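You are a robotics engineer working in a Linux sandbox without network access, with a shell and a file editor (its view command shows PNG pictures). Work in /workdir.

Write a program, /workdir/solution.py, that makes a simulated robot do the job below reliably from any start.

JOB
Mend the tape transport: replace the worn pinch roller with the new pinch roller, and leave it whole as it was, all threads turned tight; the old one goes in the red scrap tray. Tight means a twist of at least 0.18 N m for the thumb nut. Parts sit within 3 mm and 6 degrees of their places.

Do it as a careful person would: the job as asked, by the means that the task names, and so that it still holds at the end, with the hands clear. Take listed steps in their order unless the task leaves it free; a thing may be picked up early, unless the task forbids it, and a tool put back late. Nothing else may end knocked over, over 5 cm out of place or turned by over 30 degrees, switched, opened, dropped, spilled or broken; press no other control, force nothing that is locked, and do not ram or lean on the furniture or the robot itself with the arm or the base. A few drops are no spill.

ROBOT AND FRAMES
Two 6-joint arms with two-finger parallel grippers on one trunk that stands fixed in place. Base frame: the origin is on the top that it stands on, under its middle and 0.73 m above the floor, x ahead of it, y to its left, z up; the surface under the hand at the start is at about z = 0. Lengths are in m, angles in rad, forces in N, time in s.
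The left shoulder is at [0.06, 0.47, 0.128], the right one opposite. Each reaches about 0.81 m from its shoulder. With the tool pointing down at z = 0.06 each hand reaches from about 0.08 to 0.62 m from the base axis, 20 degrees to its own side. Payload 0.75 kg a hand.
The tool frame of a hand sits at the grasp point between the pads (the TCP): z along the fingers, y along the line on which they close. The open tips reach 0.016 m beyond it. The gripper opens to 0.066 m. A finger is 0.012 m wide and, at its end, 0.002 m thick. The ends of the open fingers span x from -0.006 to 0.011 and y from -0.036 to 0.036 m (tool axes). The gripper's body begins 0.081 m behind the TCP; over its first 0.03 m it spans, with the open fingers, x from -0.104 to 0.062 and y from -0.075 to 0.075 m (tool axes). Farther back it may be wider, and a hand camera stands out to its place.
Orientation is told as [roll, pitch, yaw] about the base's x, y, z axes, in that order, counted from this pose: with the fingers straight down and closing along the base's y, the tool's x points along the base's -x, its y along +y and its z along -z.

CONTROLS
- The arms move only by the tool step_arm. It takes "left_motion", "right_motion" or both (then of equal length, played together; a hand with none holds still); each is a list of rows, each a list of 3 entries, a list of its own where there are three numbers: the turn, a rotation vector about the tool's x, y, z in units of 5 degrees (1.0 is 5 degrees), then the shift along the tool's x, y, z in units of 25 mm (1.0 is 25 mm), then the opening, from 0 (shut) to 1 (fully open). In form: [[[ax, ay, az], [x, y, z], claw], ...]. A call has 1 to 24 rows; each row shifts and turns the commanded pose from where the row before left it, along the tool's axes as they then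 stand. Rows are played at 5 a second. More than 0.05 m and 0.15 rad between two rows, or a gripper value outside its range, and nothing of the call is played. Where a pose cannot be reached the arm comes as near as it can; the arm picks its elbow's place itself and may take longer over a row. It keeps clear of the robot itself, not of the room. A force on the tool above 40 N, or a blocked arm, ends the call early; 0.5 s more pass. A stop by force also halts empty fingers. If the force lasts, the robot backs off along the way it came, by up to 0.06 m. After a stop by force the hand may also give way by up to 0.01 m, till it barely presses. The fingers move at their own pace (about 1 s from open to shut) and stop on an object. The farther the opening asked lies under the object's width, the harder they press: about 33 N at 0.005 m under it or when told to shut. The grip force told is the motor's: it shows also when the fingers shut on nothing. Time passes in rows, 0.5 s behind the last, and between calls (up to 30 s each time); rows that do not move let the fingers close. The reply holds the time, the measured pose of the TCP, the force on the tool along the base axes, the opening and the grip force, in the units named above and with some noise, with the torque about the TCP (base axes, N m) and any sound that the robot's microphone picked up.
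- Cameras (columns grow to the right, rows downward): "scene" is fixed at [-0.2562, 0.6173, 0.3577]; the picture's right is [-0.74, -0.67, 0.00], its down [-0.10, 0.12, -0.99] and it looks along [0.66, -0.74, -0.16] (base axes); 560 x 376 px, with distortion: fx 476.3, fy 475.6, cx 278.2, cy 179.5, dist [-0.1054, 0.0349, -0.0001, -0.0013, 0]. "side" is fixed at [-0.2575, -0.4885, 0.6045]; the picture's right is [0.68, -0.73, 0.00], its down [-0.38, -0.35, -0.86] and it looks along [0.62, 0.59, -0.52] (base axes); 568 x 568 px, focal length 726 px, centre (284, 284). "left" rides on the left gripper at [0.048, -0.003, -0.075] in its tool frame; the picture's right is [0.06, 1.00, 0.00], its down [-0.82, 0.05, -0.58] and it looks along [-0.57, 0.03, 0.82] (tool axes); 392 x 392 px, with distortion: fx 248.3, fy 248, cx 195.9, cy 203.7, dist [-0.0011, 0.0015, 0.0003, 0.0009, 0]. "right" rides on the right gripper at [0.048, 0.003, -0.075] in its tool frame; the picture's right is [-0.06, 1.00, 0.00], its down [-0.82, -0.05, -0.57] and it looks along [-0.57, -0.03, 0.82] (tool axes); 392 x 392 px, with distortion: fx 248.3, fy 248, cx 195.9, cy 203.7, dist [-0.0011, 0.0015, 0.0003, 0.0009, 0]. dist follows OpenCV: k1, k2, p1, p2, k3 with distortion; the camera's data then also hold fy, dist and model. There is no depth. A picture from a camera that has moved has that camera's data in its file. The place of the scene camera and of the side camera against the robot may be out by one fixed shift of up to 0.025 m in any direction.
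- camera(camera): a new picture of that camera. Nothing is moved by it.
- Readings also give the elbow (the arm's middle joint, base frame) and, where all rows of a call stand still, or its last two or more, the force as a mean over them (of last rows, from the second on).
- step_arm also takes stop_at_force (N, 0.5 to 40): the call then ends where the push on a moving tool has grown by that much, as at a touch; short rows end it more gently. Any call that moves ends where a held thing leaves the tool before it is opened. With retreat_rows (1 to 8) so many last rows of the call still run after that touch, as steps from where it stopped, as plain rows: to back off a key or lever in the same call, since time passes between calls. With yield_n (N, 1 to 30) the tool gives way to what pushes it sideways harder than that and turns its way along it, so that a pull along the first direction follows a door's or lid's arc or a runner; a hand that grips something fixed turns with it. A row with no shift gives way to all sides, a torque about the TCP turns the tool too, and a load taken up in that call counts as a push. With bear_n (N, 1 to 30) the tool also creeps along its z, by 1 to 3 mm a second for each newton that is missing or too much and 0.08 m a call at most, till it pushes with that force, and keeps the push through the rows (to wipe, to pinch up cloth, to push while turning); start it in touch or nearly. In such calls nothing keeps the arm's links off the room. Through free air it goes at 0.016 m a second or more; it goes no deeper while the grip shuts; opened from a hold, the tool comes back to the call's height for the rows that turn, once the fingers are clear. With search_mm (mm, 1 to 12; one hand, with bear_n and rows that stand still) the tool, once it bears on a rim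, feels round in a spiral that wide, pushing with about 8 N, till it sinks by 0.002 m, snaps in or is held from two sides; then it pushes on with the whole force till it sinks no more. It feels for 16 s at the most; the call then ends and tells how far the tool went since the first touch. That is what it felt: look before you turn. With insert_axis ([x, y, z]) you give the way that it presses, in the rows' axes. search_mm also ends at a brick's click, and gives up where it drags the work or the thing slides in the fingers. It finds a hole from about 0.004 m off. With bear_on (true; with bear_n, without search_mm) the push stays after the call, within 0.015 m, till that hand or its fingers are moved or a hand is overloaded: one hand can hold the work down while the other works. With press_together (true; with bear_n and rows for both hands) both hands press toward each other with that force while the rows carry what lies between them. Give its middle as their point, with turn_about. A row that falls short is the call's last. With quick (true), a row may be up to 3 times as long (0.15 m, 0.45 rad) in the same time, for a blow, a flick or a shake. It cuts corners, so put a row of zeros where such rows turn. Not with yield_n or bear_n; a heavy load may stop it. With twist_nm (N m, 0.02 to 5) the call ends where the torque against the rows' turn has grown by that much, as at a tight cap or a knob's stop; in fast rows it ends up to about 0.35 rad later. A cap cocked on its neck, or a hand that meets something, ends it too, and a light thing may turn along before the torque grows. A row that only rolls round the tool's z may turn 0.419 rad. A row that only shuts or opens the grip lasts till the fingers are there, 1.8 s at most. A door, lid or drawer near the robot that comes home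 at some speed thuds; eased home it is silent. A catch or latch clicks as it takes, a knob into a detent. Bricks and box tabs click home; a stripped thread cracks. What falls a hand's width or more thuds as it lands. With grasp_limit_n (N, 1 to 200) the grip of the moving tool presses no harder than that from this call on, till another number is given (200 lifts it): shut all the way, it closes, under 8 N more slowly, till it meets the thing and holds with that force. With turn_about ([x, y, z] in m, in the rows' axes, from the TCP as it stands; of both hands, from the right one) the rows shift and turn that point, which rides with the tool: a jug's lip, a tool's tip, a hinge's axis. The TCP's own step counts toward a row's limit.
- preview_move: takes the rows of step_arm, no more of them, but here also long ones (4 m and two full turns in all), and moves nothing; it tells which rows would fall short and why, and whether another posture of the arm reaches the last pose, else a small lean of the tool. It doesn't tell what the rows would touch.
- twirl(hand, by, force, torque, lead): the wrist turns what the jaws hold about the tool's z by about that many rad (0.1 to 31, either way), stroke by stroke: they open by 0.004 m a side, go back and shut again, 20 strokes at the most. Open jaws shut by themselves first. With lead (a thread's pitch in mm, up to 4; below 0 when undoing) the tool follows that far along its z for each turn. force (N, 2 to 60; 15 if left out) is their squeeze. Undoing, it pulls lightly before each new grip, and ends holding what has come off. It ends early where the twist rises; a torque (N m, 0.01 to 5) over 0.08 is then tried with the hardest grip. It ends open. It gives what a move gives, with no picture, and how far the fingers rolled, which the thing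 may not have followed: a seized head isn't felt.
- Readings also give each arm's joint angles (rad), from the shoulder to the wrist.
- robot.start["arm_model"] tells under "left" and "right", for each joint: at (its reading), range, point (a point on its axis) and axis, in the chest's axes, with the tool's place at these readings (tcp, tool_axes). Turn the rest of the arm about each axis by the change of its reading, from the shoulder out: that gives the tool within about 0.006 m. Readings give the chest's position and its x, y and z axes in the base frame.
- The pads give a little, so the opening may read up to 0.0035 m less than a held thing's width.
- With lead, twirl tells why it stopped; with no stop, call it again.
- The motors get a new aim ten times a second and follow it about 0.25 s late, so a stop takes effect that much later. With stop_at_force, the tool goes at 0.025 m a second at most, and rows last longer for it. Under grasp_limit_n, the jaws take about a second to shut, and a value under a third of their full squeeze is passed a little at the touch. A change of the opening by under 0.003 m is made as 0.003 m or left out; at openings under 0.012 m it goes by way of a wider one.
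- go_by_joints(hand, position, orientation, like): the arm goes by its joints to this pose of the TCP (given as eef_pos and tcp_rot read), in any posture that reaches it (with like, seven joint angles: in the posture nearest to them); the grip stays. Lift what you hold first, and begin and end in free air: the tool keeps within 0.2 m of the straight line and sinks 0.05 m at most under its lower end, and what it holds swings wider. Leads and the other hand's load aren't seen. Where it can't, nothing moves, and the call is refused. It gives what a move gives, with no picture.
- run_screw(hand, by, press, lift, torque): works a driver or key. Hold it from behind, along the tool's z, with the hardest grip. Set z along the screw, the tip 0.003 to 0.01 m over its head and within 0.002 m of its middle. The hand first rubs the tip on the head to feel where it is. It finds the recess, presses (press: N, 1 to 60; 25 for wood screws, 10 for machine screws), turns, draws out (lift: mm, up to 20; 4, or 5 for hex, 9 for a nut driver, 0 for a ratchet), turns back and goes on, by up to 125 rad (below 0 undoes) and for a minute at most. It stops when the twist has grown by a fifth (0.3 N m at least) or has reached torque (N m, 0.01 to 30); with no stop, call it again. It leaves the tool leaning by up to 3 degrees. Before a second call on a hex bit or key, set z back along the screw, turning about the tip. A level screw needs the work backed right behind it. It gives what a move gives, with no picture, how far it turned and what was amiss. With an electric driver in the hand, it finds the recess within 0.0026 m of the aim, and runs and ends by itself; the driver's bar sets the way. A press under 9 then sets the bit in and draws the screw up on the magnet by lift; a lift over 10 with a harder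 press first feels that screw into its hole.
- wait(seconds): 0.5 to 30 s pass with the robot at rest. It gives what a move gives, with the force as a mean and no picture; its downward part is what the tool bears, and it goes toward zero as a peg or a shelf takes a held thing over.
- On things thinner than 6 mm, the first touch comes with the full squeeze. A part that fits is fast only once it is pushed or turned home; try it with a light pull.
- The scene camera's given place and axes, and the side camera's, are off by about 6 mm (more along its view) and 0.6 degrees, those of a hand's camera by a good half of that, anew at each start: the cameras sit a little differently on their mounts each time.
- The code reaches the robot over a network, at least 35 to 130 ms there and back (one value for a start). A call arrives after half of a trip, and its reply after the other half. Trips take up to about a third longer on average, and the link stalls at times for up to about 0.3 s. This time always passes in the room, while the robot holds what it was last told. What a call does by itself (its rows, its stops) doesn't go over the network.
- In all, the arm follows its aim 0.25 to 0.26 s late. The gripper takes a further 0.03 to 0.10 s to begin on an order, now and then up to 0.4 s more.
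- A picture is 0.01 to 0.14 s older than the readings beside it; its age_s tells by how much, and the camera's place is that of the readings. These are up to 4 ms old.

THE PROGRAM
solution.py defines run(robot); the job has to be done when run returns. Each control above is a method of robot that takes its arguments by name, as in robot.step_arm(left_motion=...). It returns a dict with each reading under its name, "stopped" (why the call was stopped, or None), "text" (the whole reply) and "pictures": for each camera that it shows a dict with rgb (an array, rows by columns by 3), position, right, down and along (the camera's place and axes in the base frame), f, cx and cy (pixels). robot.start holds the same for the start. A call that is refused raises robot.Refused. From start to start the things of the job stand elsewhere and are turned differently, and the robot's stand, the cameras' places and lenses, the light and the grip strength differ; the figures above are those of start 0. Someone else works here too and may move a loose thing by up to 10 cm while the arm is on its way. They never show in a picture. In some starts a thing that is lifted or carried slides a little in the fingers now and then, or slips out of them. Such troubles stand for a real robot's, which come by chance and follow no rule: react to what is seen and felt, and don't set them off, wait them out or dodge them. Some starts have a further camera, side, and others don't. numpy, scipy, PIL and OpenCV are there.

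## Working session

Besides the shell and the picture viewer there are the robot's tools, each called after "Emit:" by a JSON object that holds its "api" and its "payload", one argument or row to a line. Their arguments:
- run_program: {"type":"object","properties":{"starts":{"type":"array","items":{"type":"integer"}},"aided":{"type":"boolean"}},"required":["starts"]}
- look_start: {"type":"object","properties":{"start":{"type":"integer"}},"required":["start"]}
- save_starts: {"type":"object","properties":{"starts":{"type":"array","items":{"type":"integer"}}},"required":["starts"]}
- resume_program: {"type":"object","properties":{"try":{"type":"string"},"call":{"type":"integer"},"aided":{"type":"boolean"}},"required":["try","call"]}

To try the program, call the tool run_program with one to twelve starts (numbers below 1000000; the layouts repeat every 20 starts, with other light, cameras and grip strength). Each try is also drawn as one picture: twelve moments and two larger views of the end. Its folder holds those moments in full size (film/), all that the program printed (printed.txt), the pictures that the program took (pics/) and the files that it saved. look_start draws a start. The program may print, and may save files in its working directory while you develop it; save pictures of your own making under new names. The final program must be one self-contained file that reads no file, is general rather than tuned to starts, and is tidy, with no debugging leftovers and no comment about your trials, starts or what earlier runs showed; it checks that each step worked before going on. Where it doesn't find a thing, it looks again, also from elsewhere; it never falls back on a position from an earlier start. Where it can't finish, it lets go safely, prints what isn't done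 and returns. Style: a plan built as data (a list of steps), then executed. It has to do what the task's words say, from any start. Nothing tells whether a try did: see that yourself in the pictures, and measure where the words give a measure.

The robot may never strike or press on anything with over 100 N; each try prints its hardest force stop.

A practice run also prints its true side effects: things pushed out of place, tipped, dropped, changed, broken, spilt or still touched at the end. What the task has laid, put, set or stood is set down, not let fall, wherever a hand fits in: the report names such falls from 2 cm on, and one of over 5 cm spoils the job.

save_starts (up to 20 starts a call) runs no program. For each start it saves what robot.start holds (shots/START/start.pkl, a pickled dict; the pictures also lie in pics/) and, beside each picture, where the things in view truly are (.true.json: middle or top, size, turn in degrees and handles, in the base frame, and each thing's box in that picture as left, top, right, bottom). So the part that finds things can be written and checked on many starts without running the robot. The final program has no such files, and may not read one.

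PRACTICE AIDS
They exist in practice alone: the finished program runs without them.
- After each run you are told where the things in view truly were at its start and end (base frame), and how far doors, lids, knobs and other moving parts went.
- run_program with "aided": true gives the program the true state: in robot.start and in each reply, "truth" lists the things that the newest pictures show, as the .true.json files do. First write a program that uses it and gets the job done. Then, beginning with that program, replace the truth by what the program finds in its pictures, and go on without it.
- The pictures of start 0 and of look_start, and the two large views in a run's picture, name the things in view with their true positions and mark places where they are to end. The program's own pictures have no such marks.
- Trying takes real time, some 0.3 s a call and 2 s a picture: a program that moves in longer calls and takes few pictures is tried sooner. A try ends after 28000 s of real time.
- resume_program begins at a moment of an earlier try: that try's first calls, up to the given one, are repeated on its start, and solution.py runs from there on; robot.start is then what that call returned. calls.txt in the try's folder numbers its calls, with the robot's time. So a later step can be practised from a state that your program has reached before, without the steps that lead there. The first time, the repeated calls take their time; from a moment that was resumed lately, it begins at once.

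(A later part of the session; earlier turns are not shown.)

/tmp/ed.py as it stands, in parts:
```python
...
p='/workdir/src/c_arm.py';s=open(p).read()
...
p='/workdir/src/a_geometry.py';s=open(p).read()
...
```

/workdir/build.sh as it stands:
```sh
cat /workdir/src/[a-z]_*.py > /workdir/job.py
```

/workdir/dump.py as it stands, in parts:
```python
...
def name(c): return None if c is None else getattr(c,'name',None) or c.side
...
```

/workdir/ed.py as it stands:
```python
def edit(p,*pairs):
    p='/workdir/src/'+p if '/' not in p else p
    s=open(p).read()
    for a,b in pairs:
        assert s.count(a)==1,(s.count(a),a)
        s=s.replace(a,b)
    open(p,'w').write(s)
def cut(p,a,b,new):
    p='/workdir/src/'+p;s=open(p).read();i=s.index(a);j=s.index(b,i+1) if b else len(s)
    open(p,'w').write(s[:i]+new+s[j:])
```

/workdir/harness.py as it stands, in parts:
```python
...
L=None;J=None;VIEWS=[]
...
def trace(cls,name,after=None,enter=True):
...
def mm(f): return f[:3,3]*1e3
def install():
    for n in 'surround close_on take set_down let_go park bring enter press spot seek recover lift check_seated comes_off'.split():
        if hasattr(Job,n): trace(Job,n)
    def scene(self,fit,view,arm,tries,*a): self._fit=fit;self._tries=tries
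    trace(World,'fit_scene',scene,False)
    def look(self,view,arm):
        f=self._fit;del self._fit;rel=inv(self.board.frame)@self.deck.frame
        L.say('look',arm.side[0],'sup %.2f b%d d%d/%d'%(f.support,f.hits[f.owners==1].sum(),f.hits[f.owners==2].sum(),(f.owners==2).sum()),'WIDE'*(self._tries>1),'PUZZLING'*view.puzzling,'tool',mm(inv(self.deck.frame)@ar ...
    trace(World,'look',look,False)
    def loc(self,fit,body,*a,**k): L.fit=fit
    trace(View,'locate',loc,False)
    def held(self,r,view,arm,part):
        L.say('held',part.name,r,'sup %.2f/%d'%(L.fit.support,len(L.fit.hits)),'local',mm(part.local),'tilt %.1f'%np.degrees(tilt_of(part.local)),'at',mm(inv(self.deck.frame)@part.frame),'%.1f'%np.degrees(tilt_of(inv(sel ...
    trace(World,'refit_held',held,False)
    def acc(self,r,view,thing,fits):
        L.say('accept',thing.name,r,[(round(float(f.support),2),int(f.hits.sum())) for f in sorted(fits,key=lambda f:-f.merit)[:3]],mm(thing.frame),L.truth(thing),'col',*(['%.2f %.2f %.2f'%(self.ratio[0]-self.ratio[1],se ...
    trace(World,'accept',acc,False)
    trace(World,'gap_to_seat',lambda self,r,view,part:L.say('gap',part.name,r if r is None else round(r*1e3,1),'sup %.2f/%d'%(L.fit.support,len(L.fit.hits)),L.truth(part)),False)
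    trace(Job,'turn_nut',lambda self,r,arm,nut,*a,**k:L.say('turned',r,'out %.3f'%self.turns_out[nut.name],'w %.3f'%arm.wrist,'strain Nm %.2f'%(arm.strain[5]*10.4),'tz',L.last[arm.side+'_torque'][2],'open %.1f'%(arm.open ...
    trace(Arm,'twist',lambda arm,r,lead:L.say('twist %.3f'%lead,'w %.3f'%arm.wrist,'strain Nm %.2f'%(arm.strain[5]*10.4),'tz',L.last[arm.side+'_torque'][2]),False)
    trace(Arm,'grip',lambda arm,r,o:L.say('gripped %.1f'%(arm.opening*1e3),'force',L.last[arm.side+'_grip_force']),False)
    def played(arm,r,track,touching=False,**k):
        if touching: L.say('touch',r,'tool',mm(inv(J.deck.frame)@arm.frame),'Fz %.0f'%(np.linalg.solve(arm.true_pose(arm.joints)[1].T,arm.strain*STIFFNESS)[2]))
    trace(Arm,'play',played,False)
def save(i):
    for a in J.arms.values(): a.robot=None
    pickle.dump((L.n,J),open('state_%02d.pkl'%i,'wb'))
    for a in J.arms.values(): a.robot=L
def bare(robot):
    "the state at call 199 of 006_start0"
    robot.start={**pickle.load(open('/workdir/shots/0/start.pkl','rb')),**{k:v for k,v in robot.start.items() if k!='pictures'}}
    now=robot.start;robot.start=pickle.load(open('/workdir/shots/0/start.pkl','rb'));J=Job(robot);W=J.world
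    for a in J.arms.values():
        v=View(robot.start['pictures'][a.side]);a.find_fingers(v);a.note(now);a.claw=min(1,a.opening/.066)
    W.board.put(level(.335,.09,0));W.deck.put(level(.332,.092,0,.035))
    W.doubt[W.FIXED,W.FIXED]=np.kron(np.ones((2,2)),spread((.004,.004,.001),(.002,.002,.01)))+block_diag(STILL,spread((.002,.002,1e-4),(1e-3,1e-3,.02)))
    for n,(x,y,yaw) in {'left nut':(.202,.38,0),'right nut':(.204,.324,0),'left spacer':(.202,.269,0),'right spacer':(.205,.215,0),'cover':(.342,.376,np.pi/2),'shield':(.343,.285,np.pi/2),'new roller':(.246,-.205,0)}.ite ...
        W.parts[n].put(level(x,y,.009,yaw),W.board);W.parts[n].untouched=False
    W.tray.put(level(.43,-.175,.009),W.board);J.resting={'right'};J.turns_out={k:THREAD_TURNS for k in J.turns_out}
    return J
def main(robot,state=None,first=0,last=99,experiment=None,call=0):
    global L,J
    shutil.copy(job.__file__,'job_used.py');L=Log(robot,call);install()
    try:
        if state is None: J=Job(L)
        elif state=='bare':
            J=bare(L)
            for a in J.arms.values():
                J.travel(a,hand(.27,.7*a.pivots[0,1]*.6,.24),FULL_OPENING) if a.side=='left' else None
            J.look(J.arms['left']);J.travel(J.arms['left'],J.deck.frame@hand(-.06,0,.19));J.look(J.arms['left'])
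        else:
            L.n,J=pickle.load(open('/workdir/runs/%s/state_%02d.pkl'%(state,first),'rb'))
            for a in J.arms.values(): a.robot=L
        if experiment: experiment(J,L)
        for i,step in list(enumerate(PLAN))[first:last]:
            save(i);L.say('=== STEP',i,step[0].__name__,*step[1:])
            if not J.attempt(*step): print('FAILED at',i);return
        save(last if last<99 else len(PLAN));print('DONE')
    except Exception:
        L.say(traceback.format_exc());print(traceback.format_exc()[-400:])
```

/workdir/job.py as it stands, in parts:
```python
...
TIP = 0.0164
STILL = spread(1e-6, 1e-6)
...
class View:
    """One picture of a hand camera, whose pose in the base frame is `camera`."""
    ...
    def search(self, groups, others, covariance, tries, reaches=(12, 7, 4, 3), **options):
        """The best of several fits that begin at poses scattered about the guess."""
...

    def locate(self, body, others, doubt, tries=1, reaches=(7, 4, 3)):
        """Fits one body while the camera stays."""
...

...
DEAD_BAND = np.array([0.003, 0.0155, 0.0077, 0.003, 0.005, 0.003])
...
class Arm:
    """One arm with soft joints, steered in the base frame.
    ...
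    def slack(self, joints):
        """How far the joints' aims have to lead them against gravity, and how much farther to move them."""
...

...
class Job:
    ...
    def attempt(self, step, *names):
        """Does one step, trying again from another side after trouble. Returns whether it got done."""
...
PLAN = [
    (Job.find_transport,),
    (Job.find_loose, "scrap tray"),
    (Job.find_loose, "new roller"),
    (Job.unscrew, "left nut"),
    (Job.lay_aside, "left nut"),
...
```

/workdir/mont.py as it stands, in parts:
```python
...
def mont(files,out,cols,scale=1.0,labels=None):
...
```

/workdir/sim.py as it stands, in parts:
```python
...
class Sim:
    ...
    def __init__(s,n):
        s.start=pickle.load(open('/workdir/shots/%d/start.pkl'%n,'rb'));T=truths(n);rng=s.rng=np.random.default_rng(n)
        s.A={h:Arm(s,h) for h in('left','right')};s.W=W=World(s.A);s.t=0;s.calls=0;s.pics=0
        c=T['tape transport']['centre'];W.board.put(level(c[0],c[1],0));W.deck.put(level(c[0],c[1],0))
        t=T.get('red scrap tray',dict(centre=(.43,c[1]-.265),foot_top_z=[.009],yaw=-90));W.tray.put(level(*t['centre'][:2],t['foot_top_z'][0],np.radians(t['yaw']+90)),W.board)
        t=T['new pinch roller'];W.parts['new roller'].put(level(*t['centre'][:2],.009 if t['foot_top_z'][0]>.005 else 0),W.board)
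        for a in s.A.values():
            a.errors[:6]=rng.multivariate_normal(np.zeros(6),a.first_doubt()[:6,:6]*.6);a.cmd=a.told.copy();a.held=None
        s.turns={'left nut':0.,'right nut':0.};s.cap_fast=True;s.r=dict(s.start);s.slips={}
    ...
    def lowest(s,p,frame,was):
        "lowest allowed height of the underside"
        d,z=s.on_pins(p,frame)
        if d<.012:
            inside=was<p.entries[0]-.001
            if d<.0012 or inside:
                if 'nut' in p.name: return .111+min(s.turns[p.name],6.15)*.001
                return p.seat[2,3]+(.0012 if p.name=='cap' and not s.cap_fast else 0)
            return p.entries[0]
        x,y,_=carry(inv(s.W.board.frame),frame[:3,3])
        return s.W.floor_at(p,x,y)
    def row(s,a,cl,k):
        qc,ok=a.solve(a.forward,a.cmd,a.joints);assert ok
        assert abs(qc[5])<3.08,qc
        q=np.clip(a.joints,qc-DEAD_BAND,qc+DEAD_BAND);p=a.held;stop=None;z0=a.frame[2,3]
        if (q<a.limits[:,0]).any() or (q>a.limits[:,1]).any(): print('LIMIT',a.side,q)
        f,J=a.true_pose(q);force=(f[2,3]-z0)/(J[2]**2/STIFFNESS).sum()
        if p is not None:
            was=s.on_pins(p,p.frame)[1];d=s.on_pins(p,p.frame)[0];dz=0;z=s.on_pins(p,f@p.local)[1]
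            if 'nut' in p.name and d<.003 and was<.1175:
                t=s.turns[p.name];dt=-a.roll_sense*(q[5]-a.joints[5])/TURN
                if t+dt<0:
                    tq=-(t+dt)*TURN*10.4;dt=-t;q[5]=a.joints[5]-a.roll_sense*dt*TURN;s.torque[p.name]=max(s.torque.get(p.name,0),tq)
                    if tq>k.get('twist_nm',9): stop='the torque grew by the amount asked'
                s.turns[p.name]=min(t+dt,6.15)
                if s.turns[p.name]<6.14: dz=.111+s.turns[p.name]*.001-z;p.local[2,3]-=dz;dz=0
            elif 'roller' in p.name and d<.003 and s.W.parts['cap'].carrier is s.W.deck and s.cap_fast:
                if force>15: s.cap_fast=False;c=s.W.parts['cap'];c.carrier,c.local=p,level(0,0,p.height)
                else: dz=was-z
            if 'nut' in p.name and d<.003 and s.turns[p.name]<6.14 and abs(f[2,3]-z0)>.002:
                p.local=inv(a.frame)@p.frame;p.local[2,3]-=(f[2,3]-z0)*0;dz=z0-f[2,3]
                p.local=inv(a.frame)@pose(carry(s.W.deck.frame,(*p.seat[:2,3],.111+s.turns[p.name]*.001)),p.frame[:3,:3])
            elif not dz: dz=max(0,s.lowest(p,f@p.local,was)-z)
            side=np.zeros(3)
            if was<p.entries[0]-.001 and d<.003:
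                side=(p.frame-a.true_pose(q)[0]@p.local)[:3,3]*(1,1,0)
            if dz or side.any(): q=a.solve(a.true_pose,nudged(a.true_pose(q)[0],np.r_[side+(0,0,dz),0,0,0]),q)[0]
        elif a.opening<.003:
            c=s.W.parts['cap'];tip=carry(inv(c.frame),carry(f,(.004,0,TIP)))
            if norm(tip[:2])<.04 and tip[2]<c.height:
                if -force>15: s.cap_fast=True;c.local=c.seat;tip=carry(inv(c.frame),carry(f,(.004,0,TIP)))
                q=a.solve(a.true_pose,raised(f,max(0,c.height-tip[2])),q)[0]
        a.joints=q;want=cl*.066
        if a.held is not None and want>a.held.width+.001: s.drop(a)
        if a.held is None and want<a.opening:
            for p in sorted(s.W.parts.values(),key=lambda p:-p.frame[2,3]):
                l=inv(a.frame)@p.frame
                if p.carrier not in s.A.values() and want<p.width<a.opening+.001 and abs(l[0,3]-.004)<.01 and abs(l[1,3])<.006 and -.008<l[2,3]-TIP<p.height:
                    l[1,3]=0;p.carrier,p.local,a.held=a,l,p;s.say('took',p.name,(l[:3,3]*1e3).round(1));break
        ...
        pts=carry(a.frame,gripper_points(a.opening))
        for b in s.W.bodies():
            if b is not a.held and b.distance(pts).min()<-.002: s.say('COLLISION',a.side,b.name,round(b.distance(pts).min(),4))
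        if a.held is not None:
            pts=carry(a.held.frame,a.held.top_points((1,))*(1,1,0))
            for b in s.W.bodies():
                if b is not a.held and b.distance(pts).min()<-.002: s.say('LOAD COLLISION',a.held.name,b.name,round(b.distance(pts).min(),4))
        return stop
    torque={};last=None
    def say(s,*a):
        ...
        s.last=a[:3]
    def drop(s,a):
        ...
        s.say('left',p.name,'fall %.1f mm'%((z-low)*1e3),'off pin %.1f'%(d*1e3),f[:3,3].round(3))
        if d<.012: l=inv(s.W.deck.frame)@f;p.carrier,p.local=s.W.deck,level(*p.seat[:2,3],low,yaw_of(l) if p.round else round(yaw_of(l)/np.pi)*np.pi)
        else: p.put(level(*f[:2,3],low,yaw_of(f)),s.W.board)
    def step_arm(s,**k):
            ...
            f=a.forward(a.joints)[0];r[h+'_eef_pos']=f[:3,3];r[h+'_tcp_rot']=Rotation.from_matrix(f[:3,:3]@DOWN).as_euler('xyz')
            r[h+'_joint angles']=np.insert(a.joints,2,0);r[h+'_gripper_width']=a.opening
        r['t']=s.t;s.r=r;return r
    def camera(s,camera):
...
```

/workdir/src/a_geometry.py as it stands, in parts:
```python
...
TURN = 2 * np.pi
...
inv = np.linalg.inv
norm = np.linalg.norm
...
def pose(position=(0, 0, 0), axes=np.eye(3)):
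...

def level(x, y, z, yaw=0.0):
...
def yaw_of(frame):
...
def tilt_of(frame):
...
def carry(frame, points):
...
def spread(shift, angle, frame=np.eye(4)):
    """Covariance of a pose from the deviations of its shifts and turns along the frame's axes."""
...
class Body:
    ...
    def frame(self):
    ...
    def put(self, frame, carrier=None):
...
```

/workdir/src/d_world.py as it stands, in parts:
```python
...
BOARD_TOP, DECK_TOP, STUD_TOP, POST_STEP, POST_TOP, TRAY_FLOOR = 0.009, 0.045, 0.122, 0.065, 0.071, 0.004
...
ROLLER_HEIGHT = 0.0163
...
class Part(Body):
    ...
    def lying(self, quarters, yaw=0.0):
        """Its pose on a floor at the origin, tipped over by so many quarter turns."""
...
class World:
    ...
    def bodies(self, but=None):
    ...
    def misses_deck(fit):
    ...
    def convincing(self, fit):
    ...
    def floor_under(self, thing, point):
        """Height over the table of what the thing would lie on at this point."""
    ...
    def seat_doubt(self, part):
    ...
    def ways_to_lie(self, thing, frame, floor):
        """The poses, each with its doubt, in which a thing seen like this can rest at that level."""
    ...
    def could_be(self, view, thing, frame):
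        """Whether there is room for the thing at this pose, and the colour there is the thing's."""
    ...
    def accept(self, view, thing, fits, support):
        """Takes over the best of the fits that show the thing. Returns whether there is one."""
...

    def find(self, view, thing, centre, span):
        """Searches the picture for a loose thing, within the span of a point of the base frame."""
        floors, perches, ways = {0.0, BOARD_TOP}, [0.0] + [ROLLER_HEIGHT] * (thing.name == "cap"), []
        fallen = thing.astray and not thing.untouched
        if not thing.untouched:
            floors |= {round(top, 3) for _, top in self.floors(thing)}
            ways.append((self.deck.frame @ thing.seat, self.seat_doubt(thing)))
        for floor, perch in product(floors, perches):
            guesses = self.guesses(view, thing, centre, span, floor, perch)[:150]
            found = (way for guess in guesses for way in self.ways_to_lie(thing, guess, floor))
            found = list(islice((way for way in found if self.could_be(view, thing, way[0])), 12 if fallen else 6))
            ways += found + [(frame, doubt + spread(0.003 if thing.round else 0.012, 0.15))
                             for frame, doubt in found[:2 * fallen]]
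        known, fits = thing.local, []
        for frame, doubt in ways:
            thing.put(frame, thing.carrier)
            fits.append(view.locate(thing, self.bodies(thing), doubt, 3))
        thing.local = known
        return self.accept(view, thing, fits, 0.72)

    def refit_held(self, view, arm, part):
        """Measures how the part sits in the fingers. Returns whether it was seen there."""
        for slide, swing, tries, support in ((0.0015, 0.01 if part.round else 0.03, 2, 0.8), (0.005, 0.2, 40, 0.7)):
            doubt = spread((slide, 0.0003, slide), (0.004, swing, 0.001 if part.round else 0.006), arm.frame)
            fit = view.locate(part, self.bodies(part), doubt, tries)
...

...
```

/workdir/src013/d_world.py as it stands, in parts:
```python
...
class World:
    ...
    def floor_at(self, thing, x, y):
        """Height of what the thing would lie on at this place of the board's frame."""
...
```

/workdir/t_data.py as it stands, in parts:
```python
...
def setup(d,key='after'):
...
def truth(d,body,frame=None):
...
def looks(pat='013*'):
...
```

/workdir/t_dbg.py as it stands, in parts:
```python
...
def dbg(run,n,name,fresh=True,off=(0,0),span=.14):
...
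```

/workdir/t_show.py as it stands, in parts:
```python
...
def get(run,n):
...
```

```bash
cd /workdir && sleep 45; cat /tmp/o1; export OMP_NUM_THREADS=1; python3 - <<'EOF'
from t_dbg import *
mont([dbg(18,526,'cover',False,(.05,-.05)),dbg(2,280,'worn roller',False,(.05,0)),dbg(7,853,'left nut',False)],'v/a.png',3)
EOF
```

```text
013_start0 192 cover dist 0.23 vis 0.84 True [ 7.5 -0.4  0.9] up 1.00 0.9s
013_start11 294 new roller dist 0.16 vis 1.00 False   3.0s
013_start11 303 worn roller dist 0.24 vis 1.00 True [-72.4   0.3  -8.6] up 1.00 3.3s
013_start11 319 worn roller dist 0.24 vis 1.00 True [-72.4   0.5  -8.6] up 1.00 4.1s
013_start18 526 cover dist 0.25 vis 0.84 True [164.7 -86.1 -13. ] up 0.97 0.9s
013_start2 280 worn roller dist 0.13 vis 0.88 True [152.8 -37.   53.9] up -0.00 3.2s
18 526 cover True [ 4.7 -3.5 -3.7] up 1.00 was up 1.00 0.9s 0
    [ 4.7 -3.5 -3.7] up 1.00 sup 0.96/165 merit 150 True
    [-0.4 -1.1  0.7] up 1.00 sup 0.99/122 merit 120 True
    [-0.3 -1.1  0.7] up 1.00 sup 0.99/122 merit 117 True
    [39.5 -1.4  0.7] up 1.00 sup 0.74/136 merit 62 True
    [-6.   2.   5.9] up 1.00 sup 0.71/123 merit 50 True
2 280 worn roller True [-1.  -0.2  0.1] up 1.00 was up 1.00 3.2s 0
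    [-1.  -0.2  0.1] up 1.00 sup 0.75/63 merit 31 True
    [ 0.3 -0.8 -1.1] up 0.99 sup 0.84/45 merit 30 True
    [156.7 -39.1  53.4] up 0.00 sup 0.96/25 merit 23 True
    [156.3 -38.7  53.4] up 0.02 sup 0.96/25 merit 23 True
    [143.7  28.9  53. ] up -0.00 sup 0.72/47 merit 17 True
7 853 left nut True [ 0.3  4.8 12. ] up -0.95 was up 0.91 3.8s 159
    [ 0.3  4.8 12. ] up -0.95 sup 0.77/84 merit 41 True
    [ 5.2  1.7 -5. ] up 0.95 sup 0.82/65 merit 35 True
    [ 1.3  3.3 -4.2] up 1.00 sup 0.67/69 merit 23 True
    [ 3.7  1.8 10.2] up -1.00 sup 0.60/90 merit 18 True
    [ 113.5 -275.6   98.2] up 1.00 sup 0.68/44 merit 13 False
```

View /workdir/v/a.png

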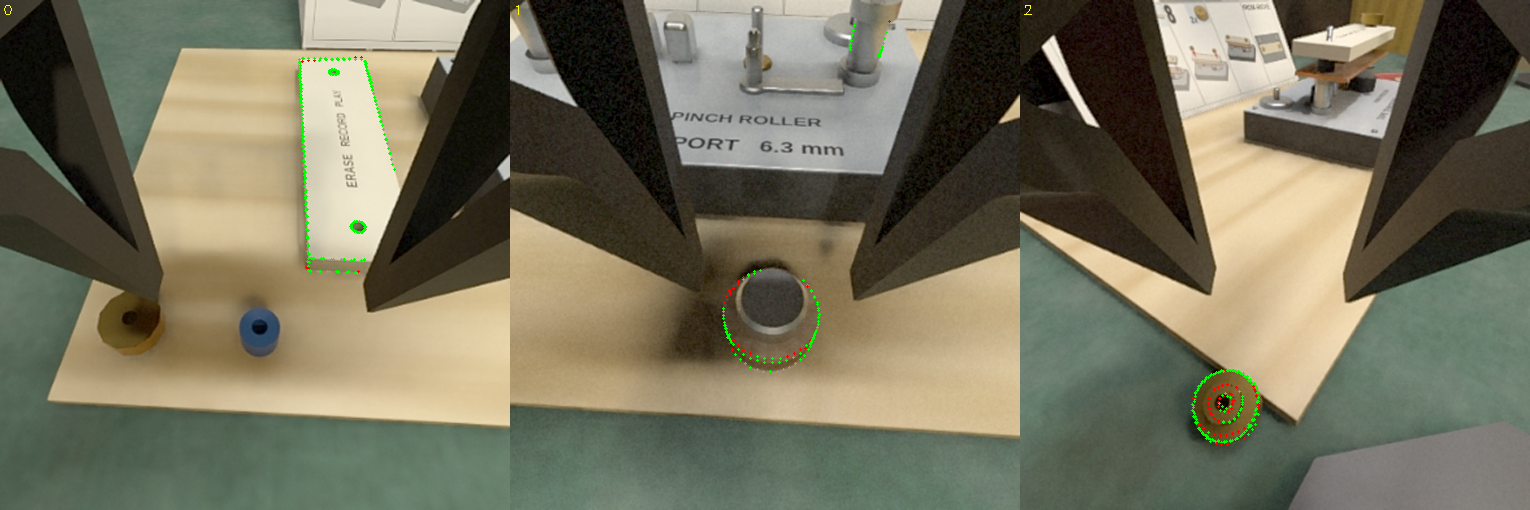

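```bash
cd /workdir && cat /tmp/o1 | tail -14; python3 - <<'EOF'
from ed import *
cut('d_world.py','    def find(self, view, thing, centre, span):','    def refit_held','''    def find(self, view, thing, centre, span):
        """Searches the picture for a loose thing, within the span of a point of the base frame."""
        def fitted(frame, doubt):
            known = thing.local
            thing.put(frame, thing.carrier)
            fit, thing.local = view.locate(thing, self.bodies(thing), doubt, 3), known
            return fit

        floors, perches, fits, askew = {0.0, BOARD_TOP}, [0.0] + [ROLLER_HEIGHT] * (thing.name == "cap"), [], []
        fallen = thing.astray and not thing.untouched
        if not thing.untouched:
            floors |= {round(top, 3) for _, top in self.floors(thing)}
            fits.append(fitted(self.deck.frame @ thing.seat, self.seat_doubt(thing)))
        for floor, perch in product(floors, perches):
            guesses = self.guesses(view, thing, centre, span, floor, perch)[:150]
            ways = (way for guess in guesses for way in self.ways_to_lie(thing, guess, floor))
            ways = list(islice((way for way in ways if self.could_be(view, thing, way[0])), 12 if fallen else 6))
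            fits += [fitted(*way) for way in ways]
            askew += [(frame, doubt + spread(0.003 if thing.round else 0.012, 0.15)) for frame, doubt in ways[:2]]
        if fallen and max(fits, key=lambda fit: fit.merit).support < 0.88:
            fits += [fitted(*way) for way in askew]
        return self.accept(view, thing, fits, 0.72)

''')
EOF
sh build.sh
cat > t_v2.py <<'EOF'
"refit_held / refit / scene / gap on recorded looks"
from t_data import *
mode=sys.argv[1];pat=sys.argv[2] if len(sys.argv)>2 else '013*';S={}
old=View.locate
def loc(self,*a,**k):
    global last;last=old(self,*a,**k);return last
View.locate=loc
for d in looks(pat):
    if mode=='held':
        held=[n for n,(c,f,u) in d['before'].items() if c in('left','right')]
        if not held: continue
        W,v,h=setup(d);p=W.parts[held[0]]
        if p.carrier is not h: continue
        was=p.frame.copy();p.local=inv(h.frame)@d['before'][p.name][1] if 0 else p.local@pose((.001,0,.001))
        rider=any(q.carrier is p for q in W.parts.values())
        ok=W.refit_held(v,h,p);e=inv(h.frame)[:3,:3]@(p.frame-was)[:3,3]*1e3
        k=(p.name.split()[-1] if 'roller' not in p.name else p.name)+' rider'*rider
        S.setdefault(k,[]).append((ok,last.support,len(last.hits),e[0],e[2]))
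        if not ok or norm(e)>3: print(d['run'],d['n'],k,ok,'%.2f/%d'%(last.support,len(last.hits)),e,flush=True)
    if mode=='scene':
        W,v,h=setup(d)
        whole=[W.deck]+[p for p in W.parts.values() if p.carrier is W.deck and p.untouched];others=[b for b in W.bodies()[1:] if b not in whole]
        f=v.search([[W.board],whole],others,block_diag(spread(.001,.004),STILL,spread(.0005,.002)),1)
        od=f.hits[f.owners==2]
        S.setdefault('scene',[]).append((W.convincing(f),f.support,len(f.hits),od.mean() if len(od)>=30 else 1,0))
        if W.misses_deck(f) or (not W.convincing(f) and len(f.hits)>=30): print(d['run'],d['n'],'sup %.2f/%d deck %d/%d'%(f.support,len(f.hits),od.sum(),len(od)),flush=True)
np.set_printoptions(precision=2)
for k,l in S.items():
    A=np.array(l,float);print(k,len(A),'ok',A[:,0].mean().round(2),*[np.percentile(A[:,i],[0,5,50,95,100]) for i in(1,2,3,4)])
EOF
export OMP_NUM_THREADS=1; (timeout 560 python3 t_v2.py scene > /tmp/o1 2>&1 &) ; timeout 560 python3 t_v2.py held > /tmp/o2 2>&1; sleep 30; cat /tmp/o1 /tmp/o2
```

```text
013_start0 192 cover dist 0.23 vis 0.84 True [ 7.5 -0.4  0.9] up 1.00 0.9s
013_start11 294 new roller dist 0.16 vis 1.00 False   3.0s
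013_start11 303 worn roller dist 0.24 vis 1.00 True [-72.4   0.3  -8.6] up 1.00 3.3s
013_start11 319 worn roller dist 0.24 vis 1.00 True [-72.4   0.5  -8.6] up 1.00 4.1s
013_start18 526 cover dist 0.25 vis 0.84 True [164.7 -86.1 -13. ] up 0.97 0.9s
013_start2 280 worn roller dist 0.13 vis 0.88 True [152.8 -37.   53.9] up -0.00 3.2s
013_start8 181 cover dist 0.23 vis 0.85 True [ 6.6 -1.3  0.7] up 1.00 1.5s
cap 0 0.19 n 12 good 12 wrong 0
cap 0.19 0.27 n 2 good 2 wrong 0
cover 0.19 0.27 n 7 good 4 wrong 3
new roller 0 0.19 n 11 good 10 wrong 0
new roller 0.19 0.27 n 1 good 1 wrong 0
new roller 0.27 0.35 n 2 good 2 wrong 0
new roller 0.35 1 n 4 good 4 wrong 0
shield 0 0.19 n 4 good 4 wrong 0
worn roller 0 0.19 n 16 good 15 wrong 1
worn roller 0.19 0.27 n 4 good 2 wrong 2
worn roller 0.27 0.35 n 2 good 2 wrong 0
worn roller 0.35 1 n 8 good 8 wrong 0
last time 3.9
013_start8 328 cap True 0.92/52 [ 0.9  0.1 -3.2]
nut 122 ok 1.0 [0.8  0.85 0.98 1.   1.  ] [43. 44. 44. 46. 47.] [0.01 0.02 0.09 0.21 0.37] [-0.63 -0.39 -0.13 -0.03  0.02]
cover 61 ok 1.0 [0.96 0.97 1.   1.   1.  ] [71. 72. 76. 78. 78.] [-0.51 -0.03  0.03  0.11  0.18] [-0.08 -0.05 -0.02  0.03  0.09]
spacer 150 ok 1.0 [0.85 0.91 1.   1.   1.  ] [17. 25. 33. 34. 35.] [-0.18 -0.06  0.07  0.17  0.28] [-0.54 -0.38 -0.13  0.15  0.34]
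shield 91 ok 1.0 [0.84 0.89 0.96 0.99 1.  ] [46. 49. 57. 64. 66.] [-1.84 -0.31  0.01  0.14  0.91] [-0.56 -0.31 -0.02  0.28  0.72]
worn roller rider 18 ok 1.0 [0.75 0.8  0.89 1.   1.  ] [28.   28.85 31.   35.65 45.  ] [-1.86 -1.24 -0.09  1.12  1.13] [-2.17 -1.67 -0.87 -0.16  0.12]
new roller 73 ok 1.0 [0.75 0.81 0.95 0.99 1.  ] [64.  64.6 67.  68.  68. ] [-0.12 -0.03  0.    0.02  0.34] [-0.11 -0.08 -0.03 -0.01  0.14]
cap 38 ok 1.0 [0.88 0.9  0.96 1.   1.  ] [46. 47. 51. 53. 53.] [0.14 0.24 0.43 0.68 0.91] [-3.2  -2.49 -1.76 -1.18 -0.91]
worn roller 21 ok 1.0 [0.74 0.81 0.94 1.   1.  ] [66. 66. 67. 69. 70.] [-0.06 -0.04  0.01  0.07  0.12] [-0.14 -0.09 -0.03  0.06  0.15]
```

```bash
cd /workdir && sleep 20; tr -d '\0' < /tmp/o1 | tail -40; export OMP_NUM_THREADS=1; python3 - <<'EOF'
from t_dbg import *
mont([dbg(18,526,'cover',False,(.05,-.05)),dbg(0,192,'cover',False,(.05,0)),dbg(8,181,'cover',False)],'v/a.png',3)
for r,n in((0,192),(8,181)):
    d=get('013_start%d'%r,n);W,v,h=setup(d);print(W.parts['cover'].frame[:3,3]*1e3,truth(d,W.parts['cover']),W.deck.frame[:3,3]*1e3,truth(d,W.deck)['centre'])
EOF
```

```text
scene 1491 ok 0.9 [0.   0.83 0.95 1.   1.  ] [  0.   12.   89.  253.5 740. ] [0.71 0.83 0.96 1.   1.  ] [0. 0. 0. 0. 0.]
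013_start8 181 cover dist 0.23 vis 0.85 True [ 6.6 -1.3  0.7] up 1.00 1.5s
cap 0 0.19 n 12 good 12 wrong 0
cap 0.19 0.27 n 2 good 2 wrong 0
cover 0.19 0.27 n 7 good 4 wrong 3
new roller 0 0.19 n 11 good 10 wrong 0
new roller 0.19 0.27 n 1 good 1 wrong 0
new roller 0.27 0.35 n 2 good 2 wrong 0
new roller 0.35 1 n 4 good 4 wrong 0
shield 0 0.19 n 4 good 4 wrong 0
worn roller 0 0.19 n 16 good 15 wrong 1
worn roller 0.19 0.27 n 4 good 2 wrong 2
worn roller 0.27 0.35 n 2 good 2 wrong 0
worn roller 0.35 1 n 8 good 8 wrong 0
last time 3.9
18 526 cover True [-0.4 -1.1  0.7] up 1.00 was up 1.00 0.8s 0
    [-0.4 -1.1  0.7] up 1.00 sup 0.99/122 merit 120 True
    [-0.3 -1.1  0.7] up 1.00 sup 0.99/122 merit 117 True
    [39.5 -1.4  0.7] up 1.00 sup 0.74/136 merit 62 True
    [89.  -2.4  0.4] up 1.00 sup 0.54/136 merit 11 True
    [167.2 -83.4  -8.6] up 1.00 sup 0.54/80 merit 6 True
0 192 cover True [-0.4 -0.3  0.5] up 1.00 was up 1.00 0.8s 0
    [-0.4 -0.3  0.5] up 1.00 sup 1.00/123 merit 123 True
    [37.2 -0.6  0.6] up 1.00 sup 0.69/137 merit 51 True
    [15.6 -0.4  0.7] up 1.00 sup 0.70/132 merit 50 True
    [15.8 -0.4  0.8] up 1.00 sup 0.69/132 merit 49 True
    [168.6 -83.6  -8.6] up 1.00 sup 0.64/66 merit 18 True
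8 181 cover True [ 6.6 -1.3  0.7] up 1.00 was up 1.00 0.8s 0
    [ 6.6 -1.3  0.7] up 1.00 sup 0.87/129 merit 95 True
    [ 6.6 -1.3  0.7] up 1.00 sup 0.87/129 merit 95 True
    [ 8.  -1.4  1.2] up 1.00 sup 0.81/131 merit 80 True
    [ 8.1 -1.4  1.1] up 1.00 sup 0.82/130 merit 80 True
    [51.5 -1.3  1.4] up 1.00 sup 0.61/142 merit 28 True
[354.4 279.6   8.4] {'name': 'head cover', 'centre': [0.347, 0.279, 0.015], 'size': [0.208, 0.056, 0.012], 'yaw': 0.0, 'tilt': 0, 'foot_top_z': [0.009, 0.021]} [342.4  90.   -0.2] [0.335, 0.09, 0.066]
[354.1 331.3   8. ] {'name': 'head cover', 'centre': [0.351, 0.329, 0.015], 'size': [0.208, 0.056, 0.012], 'yaw': 0.0, 'tilt': 0, 'foot_top_z': [0.009, 0.021]} [338.6 140.8  -0.1] [0.333, 0.14, 0.066]
```

```bash
cd /workdir && python3 - <<'EOF'
from ed import *
edit('d_world.py',("self.bodies(thing), doubt, 3), known","self.bodies(thing), doubt, 3 if thing.round else 10), known"))
s=open('harness.py').read()
i=s.index('def install():');j=s.index('def save(i):')
s=s[:i]+'''def install():
    for n in 'surround close_on take set_down let_go park bring fetch enter press spot seek recover lift inspect comes_off run_down firm_up write_off look_closely'.split():
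        if hasattr(Job,n): trace(Job,n)
    def scene(self,fit,view,arm,tries,*a): self._fit=fit;self._tries=tries
    trace(World,'fit_scene',scene,False)
    def look(self,view,arm):
        f=self._fit;del self._fit;rel=inv(self.board.frame)@self.deck.frame
        L.say('look',arm.side[0],'sup %.2f b%d d%d/%d'%(f.support,f.hits[f.owners==1].sum(),f.hits[f.owners==2].sum(),(f.owners==2).sum()),'WIDE'*(self._tries>1),'PUZZLING'*bool(view.puzzling),'tool',mm(inv(self.deck.frame)@arm.frame),'w%.2f'%arm.wrist,'deck',mm(rel)[:2],'%.1f'%np.degrees(yaw_of(rel)),L.truth(self.deck))
    trace(World,'look',look,False)
    def loc(self,fit,body,*a,**k): L.fit=fit
    trace(View,'locate',loc,False)
    def held(self,r,view,arm,part):
        L.say('held',part.name,r,'sup %.2f/%d'%(L.fit.support,len(L.fit.hits)),'local',mm(part.local),'tilt %.1f'%np.degrees(np.arccos(np.clip(-part.local[2,2],-1,1))),'at',mm(inv(self.deck.frame)@part.frame),'%.1f'%np.degrees(tilt_of(inv(self.deck.frame)@part.frame)),'open %.1f'%(arm.opening*1e3),L.truth(part))
    trace(World,'refit_held',held,False)
    def acc(self,r,view,thing,fits,*a):
        L.say('accept',thing.name,r,[(round(float(f.support),2),int(f.hits.sum())) for f in sorted(fits,key=lambda f:-f.merit)[:3]],mm(thing.frame),'up %.2f'%thing.frame[2,2],getattr(thing.carrier,'name','-')[:5],L.truth(thing))
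    trace(World,'accept',acc,False)
    trace(World,'gap_to_seat',lambda self,r,view,part:L.say('gap',part.name,r if r is None else round(r*1e3,1),'sup %.2f/%d'%(L.fit.support,len(L.fit.hits)),L.truth(part)),False)
    trace(Job,'turn_nut',lambda self,r,arm,nut,*a,**k:L.say('turned',r,'out %.3f'%nut.turns_out,'w %.3f'%arm.wrist,'tz',arm.torque,'open %.1f'%(arm.opening*1e3)),False)
    trace(Job,'twist_nut',lambda self,r,arm,nut,a:L.say('twist %.3f'%a,'out %.3f'%nut.turns_out,'w %.3f'%arm.wrist,'strain Nm %.2f'%(arm.strain[5]*10.4),'tz',arm.torque,'net %.2f'%r,'open %.1f'%(arm.opening*1e3)),False)
    def played(arm,r,track,touching=False,**k):
        if touching: L.say('touch',r,'tool',mm(inv(J.deck.frame)@arm.frame),'F',*L.last[arm.side+'_contact_force'],'open %.1f'%(arm.opening*1e3),*['%s=%s'%e for e in k.items()])
    trace(Arm,'play',played,False)
'''+s[j:]
i=s.index('def bare(robot):');j=s.index('def main(')
s=s[:i]+s[j:]
i=s.index("        elif state=='bare':");j=s.index("        else:\n            L.n,J")
s=s[:i]+s[j:]
s=s.replace("if not J.attempt(*step): print('FAILED at',i);return","if not J.attempt(*step): print('FAILED at',i);J.attempt(Job.give_up);return")
open('harness.py','w').write(s)
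s=open('sim.py').read()
s=s.replace("Arm(s,h)","Arm(s,h,[])").replace("""        x,y,_=carry(inv(s.W.board.frame),frame[:3,3])
        return s.W.floor_at(p,x,y)""","""        return s.W.floor_under(p,frame[:3,3])-(carry(frame,p.centre)-frame[:3,3])[2]+carry(p.lying(s.quarters(frame)),p.centre)[2]
    def quarters(s,frame): return int(round(np.arccos(np.clip(frame[2,2],-1,1))/(np.pi/2)))""")
s=s.replace("q=np.clip(a.joints,qc-DEAD_BAND,qc+DEAD_BAND);","sag,band=a.slack(qc);q=np.clip(a.joints,qc-sag-band,qc-sag+band);a.tz=.08;")
s=s.replace("""tq=-(t+dt)*TURN*10.4;dt=-t;q[5]=a.joints[5]-a.roll_sense*dt*TURN;s.torque[p.name]=max(s.torque.get(p.name,0),tq)""",
"""tq=-(t+dt)*TURN*1.95;dt=-tq/2.4/TURN-t;q[5]=a.joints[5]-a.roll_sense*dt*TURN;s.torque[p.name]=max(s.torque.get(p.name,0),tq);a.tz+=tq""")
s=s.replace("if -force>15: s.cap_fast=True;","if -force>15: s.snap=not s.cap_fast;s.cap_fast=True;")
s=s.replace("r[h+'_gripper_width']=a.opening\n","r[h+'_gripper_width']=a.opening;r[h+'_torque']=[0,0,round(a.tz+s.rng.normal(0,.045),2)]\n            if s.snap: r['text']='heard: a snap';s.snap=False\n")
s=s.replace("torque={};last=None","torque={};last=None;snap=False")
s=s.replace("else: p.put(level(*f[:2,3],low,yaw_of(f)),s.W.board)","""else:
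            n=s.quarters(f) if s.tumble is None else s.tumble;s.tumble=None;c=carry(f,p.centre);yaw=np.arctan2(f[1,2],f[0,2]) if n==1 else yaw_of(f)
            p.put(level(*c[:2],s.W.floor_under(p,c))@p.lying(n,yaw),s.W.board);s.say('lies',p.name,n)
    tumble=None""")
s=s.replace("l=inv(a.frame)@p.frame\n                if p.carrier not in s.A.values() and want<p.width<a.opening+.001 and abs(l[0,3]-.004)<.01 and abs(l[1,3])<.006 and -.008<l[2,3]-TIP<p.height:\n                    l[1,3]=0;",
"l=inv(a.frame)@p.frame;c=carry(l,p.centre)\n                if p.carrier not in s.A.values() and want<p.width<a.opening+.001 and abs(c[0]-.004)<.01 and abs(c[1])<.006 and -.008-p.centre[2]<c[2]-TIP<p.centre[2]:\n                    l[1,3]-=c[1];")
open('sim.py','w').write(s)
EOF
sh build.sh; export OMP_NUM_THREADS=1; (timeout 570 python3 sim.py 11 > /tmp/o1 2>&1 &) ; timeout 570 python3 sim.py 0 > /tmp/o2 2>&1; sleep 3; cat /tmp/o2; tail -30 /tmp/o1
```

```text
0 find_transport True t 18 calls 11 pics 5 cpu 4
1 find_loose scrap tray True t 7 calls 3 pics 1 cpu 1
2 find_loose new roller True t 3 calls 2 pics 1 cpu 1
   sim t=41 took left nut [ 0.1  0.  19.6]
   sim t=100 left left nut fall -0.0 mm off pin 0.0 [0.335 0.172 0.117]
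   sim t=104 took left nut [ 0.2 -0.  19.8]
3 unscrew left nut True t 83 calls 34 pics 11 cpu 2
   sim t=122 left left nut fall 0.0 mm off pin 136.5 [0.207 0.22  0.009]
   sim t=122 lies left nut 0
4 lay_aside left nut True t 12 calls 7 pics 2 cpu 1
   sim t=139 took right nut [ 0.1 -0.  19.7]
5 unscrew right nut True t 77 calls 31 pics 10 cpu 2
   sim t=213 left right nut fall 0.0 mm off pin 167.5 [0.207 0.28  0.009]
   sim t=213 lies right nut 0
6 lay_aside right nut True t 15 calls 7 pics 2 cpu 1
   sim t=226 took cover [ 2.5 -0.  19.8]
   sim t=241 left cover fall 0.0 mm off pin 225.3 [0.351 0.375 0.009]
   sim t=241 lies cover 0
7 lay_aside cover True t 28 calls 18 pics 5 cpu 1
   sim t=252 took left spacer [ 2.5 -0.  20. ]
   sim t=265 left left spacer fall 0.0 mm off pin 128.4 [0.207 0.16  0.009]
   sim t=265 lies left spacer 0
8 lay_aside left spacer True t 24 calls 16 pics 5 cpu 1
   sim t=278 took right spacer [ 3.   0.  19.8]
   sim t=295 left right spacer fall 0.0 mm off pin 141.7 [0.207 0.11  0.009]
   sim t=295 lies right spacer 0
9 lay_aside right spacer True t 30 calls 18 pics 5 cpu 1
   sim t=308 COLLISION left shield -0.0027
lay_aside shield: the fingers missed the shield
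lay_aside shield: the fingers missed the shield
lay_aside shield: the fingers missed the shield
lay_aside shield: the fingers missed the shield
lay_aside shield: the fingers missed the shield
lay_aside shield: the fingers missed the shield
10 lay_aside shield False t 83 calls 52 pics 17 cpu 2
380.0999999999916 199 64 {'left nut': np.float64(6.15), 'right nut': np.float64(6.15)} {} True
3 unscrew left nut True t 74 calls 31 pics 10 cpu 2
   sim t=129 left left nut fall 0.0 mm off pin 138.3 [0.207 0.22  0.009]
   sim t=129 lies left nut 0
4 lay_aside left nut True t 13 calls 7 pics 2 cpu 1
   sim t=143 took right nut [ 0.2 -0.  19.5]
5 unscrew right nut True t 74 calls 30 pics 10 cpu 2
   sim t=214 left right nut fall 0.0 mm off pin 128.4 [0.207 0.28  0.009]
   sim t=214 lies right nut 0
6 lay_aside right nut True t 12 calls 7 pics 2 cpu 1
   sim t=225 took cover [ 2.5  0.  19.8]
   sim t=240 left cover fall 0.0 mm off pin 225.4 [0.351 0.475 0.009]
   sim t=240 lies cover 0
7 lay_aside cover True t 26 calls 17 pics 5 cpu 1
   sim t=250 took left spacer [ 2.5 -0.  20. ]
   sim t=264 left left spacer fall 0.0 mm off pin 138.2 [0.207 0.16  0.009]
   sim t=264 lies left spacer 0
8 lay_aside left spacer True t 24 calls 16 pics 5 cpu 1
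   sim t=274 took right spacer [ 2.9  0.  19.7]
   sim t=288 left right spacer fall 0.0 mm off pin 127.8 [0.207 0.11  0.009]
   sim t=288 lies right spacer 0
9 lay_aside right spacer True t 24 calls 16 pics 5 cpu 1
   sim t=300 COLLISION left shield -0.0027
lay_aside shield: the fingers missed the shield
lay_aside shield: the fingers missed the shield
lay_aside shield: the fingers missed the shield
lay_aside shield: the fingers missed the shield
lay_aside shield: the fingers missed the shield
lay_aside shield: the fingers missed the shield
10 lay_aside shield False t 86 calls 55 pics 17 cpu 2
374.94999999999203 198 63 {'left nut': 6.15, 'right nut': 6.15} {} True
```

```bash
cd /workdir && sed -i 's/<c\[2\]-TIP<p.centre\[2\]:/<c[2]-TIP<p.height-p.centre[2]:/' sim.py; export OMP_NUM_THREADS=1; (timeout 570 python3 sim.py 11 10 > /tmp/o1 2>&1 &) ; timeout 570 python3 sim.py 0 10 > /tmp/o2 2>&1; sleep 8; cat /tmp/o2; grep -v "sim t.*\(took\|lies\|left\)" /tmp/o1 | tail -30
```

```text
   sim t=308 took shield [ 2.7 -0.  23.4]
   sim t=323 left shield fall 0.0 mm off pin 145.3 [0.35  0.28  0.009]
   sim t=323 lies shield 0
10 lay_aside shield True t 28 calls 19 pics 5 cpu 1
   sim t=336 took worn roller [ 4.   0.  19.5]
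   sim t=354 left worn roller fall 0.0 mm off pin 130.1 [ 0.207 -0.     0.009]
   sim t=354 lies worn roller 0
11 pull_off worn roller cap True t 32 calls 24 pics 6 cpu 1
   sim t=371 took new roller [ 2.7 -0.  19.8]
   sim t=380 left new roller fall 0.0 mm off pin 175.3 [ 0.206 -0.07   0.009]
   sim t=380 lies new roller 0
   sim t=398 took new roller [ 3.2  0.  19.8]
   sim t=421 left new roller fall 0.0 mm off pin 0.3 [0.321 0.062 0.048]
12 put_on new roller True t 65 calls 45 pics 17 cpu 3
   sim t=432 took cap [ 2.9  0.  19.1]
   sim t=445 left cap fall -0.0 mm off pin 0.1 [0.321 0.062 0.066]
13 put_on cap True t 25 calls 18 pics 8 cpu 1
14 push_home cap True t 49 calls 40 pics 7 cpu 1
   sim t=510 took worn roller [ 2.9  0.  19.8]
   sim t=524 left worn roller fall 0.0 mm off pin 260.8 [ 0.43  -0.175  0.013]
   sim t=524 lies worn roller 0
15 scrap worn roller True t 30 calls 18 pics 7 cpu 1
   sim t=538 took shield [ 1.9  0.  23.8]
   sim t=557 left shield fall 0.1 mm off pin 0.1 [0.335 0.09  0.082]
16 put_on shield True t 33 calls 24 pics 10 cpu 2
   sim t=569 took right spacer [ 3.   0.  19.8]
   sim t=589 left right spacer fall -0.0 mm off pin 0.2 [0.335 0.008 0.085]
17 put_on right spacer True t 32 calls 23 pics 10 cpu 2
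   sim t=602 took left spacer [ 3.2 -0.  19.7]
   sim t=620 left left spacer fall -0.0 mm off pin 0.2 [0.335 0.172 0.085]
18 put_on left spacer True t 31 calls 23 pics 10 cpu 1
   sim t=631 took cover [ 1.7  0.  19.9]
   sim t=648 left cover fall 0.0 mm off pin 0.5 [0.335 0.09  0.099]
19 put_on cover True t 29 calls 21 pics 9 cpu 1
   sim t=662 took right nut [ 2.9 -0.  19.8]
   sim t=679 left right nut fall -0.0 mm off pin 0.0 [0.335 0.008 0.117]
   sim t=682 took right nut [-0.1  0.  16.7]
20 start_nut right nut True t 47 calls 26 pics 9 cpu 2
   sim t=786 left right nut fall 0.0 mm off pin 0.4 [0.335 0.008 0.111]
   sim t=789 took right nut [ 2.8 -0.1 19.6]
   sim t=795 left right nut fall -0.0 mm off pin 0.1 [0.335 0.008 0.111]
21 tighten right nut True t 100 calls 52 pics 7 cpu 1
   sim t=810 took left nut [ 2.9 -0.  19.9]
   sim t=824 left left nut fall -0.0 mm off pin 0.2 [0.335 0.172 0.117]
   sim t=827 took left nut [ 0.2  0.  16.7]
22 start_nut left nut True t 45 calls 25 pics 9 cpu 1
   sim t=929 left left nut fall 0.0 mm off pin 0.5 [0.335 0.172 0.111]
   sim t=931 took left nut [ 2.7 -0.1 19.5]
   sim t=938 left left nut fall -0.0 mm off pin 0.1 [0.335 0.172 0.111]
23 tighten left nut True t 98 calls 51 pics 7 cpu 1
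24 clear_hands True t 4 calls 1 pics 0 cpu 0
944.0000000000481 557 168 {'left nut': np.float64(-0.01659947039973491), 'right nut': np.float64(-0.016506249536192025)} {'right nut': np.float64(0.3613376246537209), 'left nut': np.float64(0.3658080844848735)} True
10 lay_aside shield True t 28 calls 19 pics 5 cpu 1
11 pull_off worn roller cap True t 34 calls 26 pics 6 cpu 1
12 put_on new roller True t 30 calls 26 pics 11 cpu 2
13 put_on cap True t 27 calls 19 pics 8 cpu 1
14 push_home cap True t 49 calls 40 pics 7 cpu 1
15 scrap worn roller True t 27 calls 18 pics 7 cpu 1
16 put_on shield True t 34 calls 24 pics 10 cpu 2
17 put_on right spacer True t 29 calls 22 pics 10 cpu 1
18 put_on left spacer True t 29 calls 22 pics 10 cpu 1
19 put_on cover True t 28 calls 21 pics 9 cpu 1
20 start_nut right nut True t 43 calls 25 pics 9 cpu 1
21 tighten right nut True t 98 calls 51 pics 7 cpu 1
22 start_nut left nut True t 42 calls 25 pics 9 cpu 1
23 tighten left nut True t 98 calls 51 pics 7 cpu 1
24 clear_hands True t 4 calls 1 pics 0 cpu 0
889.3500000000392 533 161 {'left nut': np.float64(-0.018052580189272204), 'right nut': np.float64(-0.015547194002925237)} {'right nut': np.float64(0.3392033546033786), 'left nut': np.float64(0.356246195899374)} True
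```

```bash
cd /workdir && sed -i 's/s.snap=not s.cap_fast;/s.snap=s.snap or not s.cap_fast;/' sim.py; export OMP_NUM_THREADS=1; cat > /tmp/t.sh <<'EOF'
# layout step part tumble
cp /tmp/sim$1_$2.pkl /tmp/sim9$1_$2.pkl
timeout 280 python3 - <<PY
import sys;sys.argv=['x']
from sim import *
import __main__,sim
__main__.Sim=Sim
S,J=pickle.load(open('/tmp/sim$1_$2.pkl','rb'))
p=S.W.parts['$3'];c=carry(p.frame,p.centre)
p.put(level(c[0]+$5,c[1]+$6,S.W.floor_under(p,c+($5,$6,0)))@p.lying($4,.7),S.W.board)
t=S.t;print(J.attempt(*PLAN[$2]),S.t-t,'up',p.frame[2,2],p.frame[:3,3])
PY
EOF
(sh /tmp/t.sh 0 17 'right spacer' 1 0 -0.05; sh /tmp/t.sh 0 13 'cap' 2 0 -0.07) > /tmp/o1 2>&1 & (sh /tmp/t.sh 0 20 'right nut' 2 0 -0.1;  sh /tmp/t.sh 0 15 'worn roller' 1 -0.06 0.0) > /tmp/o2 2>&1; wait; cat /tmp/o1 /tmp/o2
```

```text
   sim t=584 took right spacer [ 6.4 -0.   9.1]
LIMIT left [ 1.21450043  0.62790216  0.93317693 -0.05663931  2.23173414 -0.09309558]
LIMIT left [ 1.23311796  0.65860456  0.90243564 -0.11335634  2.28218837 -0.17537852]
LIMIT left [ 1.2535238   0.6844871   0.88124986 -0.17893852  2.32377226 -0.26152301]
LIMIT left [ 1.27546234  0.704746    0.8712492  -0.25226691  2.35508548 -0.35037173]
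LIMIT left [ 1.28461093  0.71114851  0.87064495 -0.28334531  2.36451194 -0.38620217]
LIMIT left [ 1.28692873  0.71258004  0.87064495 -0.29124225  2.3665829  -0.39515513]
LIMIT left [ 1.28692873  0.7137655   0.89990536 -0.28287972  2.33752624 -0.38316265]
LIMIT left [ 1.28692873  0.72005481  0.95121334 -0.268819    2.28210458 -0.3620696 ]
LIMIT left [ 1.28692873  0.73090304  0.99452662 -0.25751194  2.22980135 -0.34398505]
   sim t=602 left right spacer fall 14.3 mm off pin 143.4 [0.207 0.108 0.037]
   sim t=602 lies right spacer 2
LIMIT left [ 1.28939004  0.7509346   0.99097793 -0.25249516  2.21534807 -0.33670653]
LIMIT left [ 1.28941448  0.73865837  0.95084306 -0.26287221  2.26597754 -0.35362833]
LIMIT left [ 1.289439    0.73063402  0.90323845 -0.27566098  2.31955004 -0.37319348]
LIMIT left [ 1.28944819  0.72881402  0.88172353 -0.28166195  2.34196033 -0.38199137]
LIMIT left [ 1.28944819  0.72845649  0.87617315 -0.28323279  2.34762883 -0.3842674 ]
LIMIT left [ 1.27633525  0.71876508  0.88215129 -0.24371773  2.33732681 -0.33699187]
LIMIT left [ 1.25088045  0.69507207  0.90264033 -0.16895815  2.30850939 -0.24344458]
LIMIT left [ 1.22663803  0.66617759  0.93301579 -0.10142927  2.26987357 -0.15295535]
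LIMIT left [ 1.20383466  0.63294424  0.97150074 -0.04213883  2.2229569  -0.06659824]
   sim t=619 took right spacer [ 0.2 -0.1  1.9]
   sim t=627 left right spacer fall 14.2 mm off pin 148.2 [0.2   0.11  0.037]
   sim t=627 lies right spacer 2
put_on cap: the left arm cannot reach [ 0.202 -0.07   0.171]
put_on cap: the left arm cannot reach [ 0.202 -0.071  0.171]
put_on cap: the left arm cannot reach [ 0.202 -0.07   0.171]
put_on cap: the left arm cannot reach [ 0.198 -0.071  0.171]
put_on cap: the left arm cannot reach [ 0.199 -0.07   0.171]
put_on cap: the left arm cannot reach [ 0.202 -0.07   0.171]
False 54.09999999999786 up -1.0 [ 0.20664621 -0.07003887  0.02      ]
   sim t=518 took worn roller [-3.9  0.  11.8]
   sim t=532 left worn roller fall 0.0 mm off pin 292.2 [ 0.215 -0.21   0.026]
   sim t=532 lies worn roller 1
   sim t=544 took worn roller [-4.5 -0.  20.4]
   sim t=558 left worn roller fall -0.0 mm off pin 295.4 [ 0.206 -0.21   0.009]
   sim t=558 lies worn roller 0
   sim t=571 took worn roller [ 2.9  0.  19.8]
   sim t=584 left worn roller fall 0.0 mm off pin 260.9 [ 0.43  -0.175  0.013]
   sim t=584 lies worn roller 0
True 90.20000000001085 up 1.0 [ 0.43008525 -0.17499283  0.013     ]
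```

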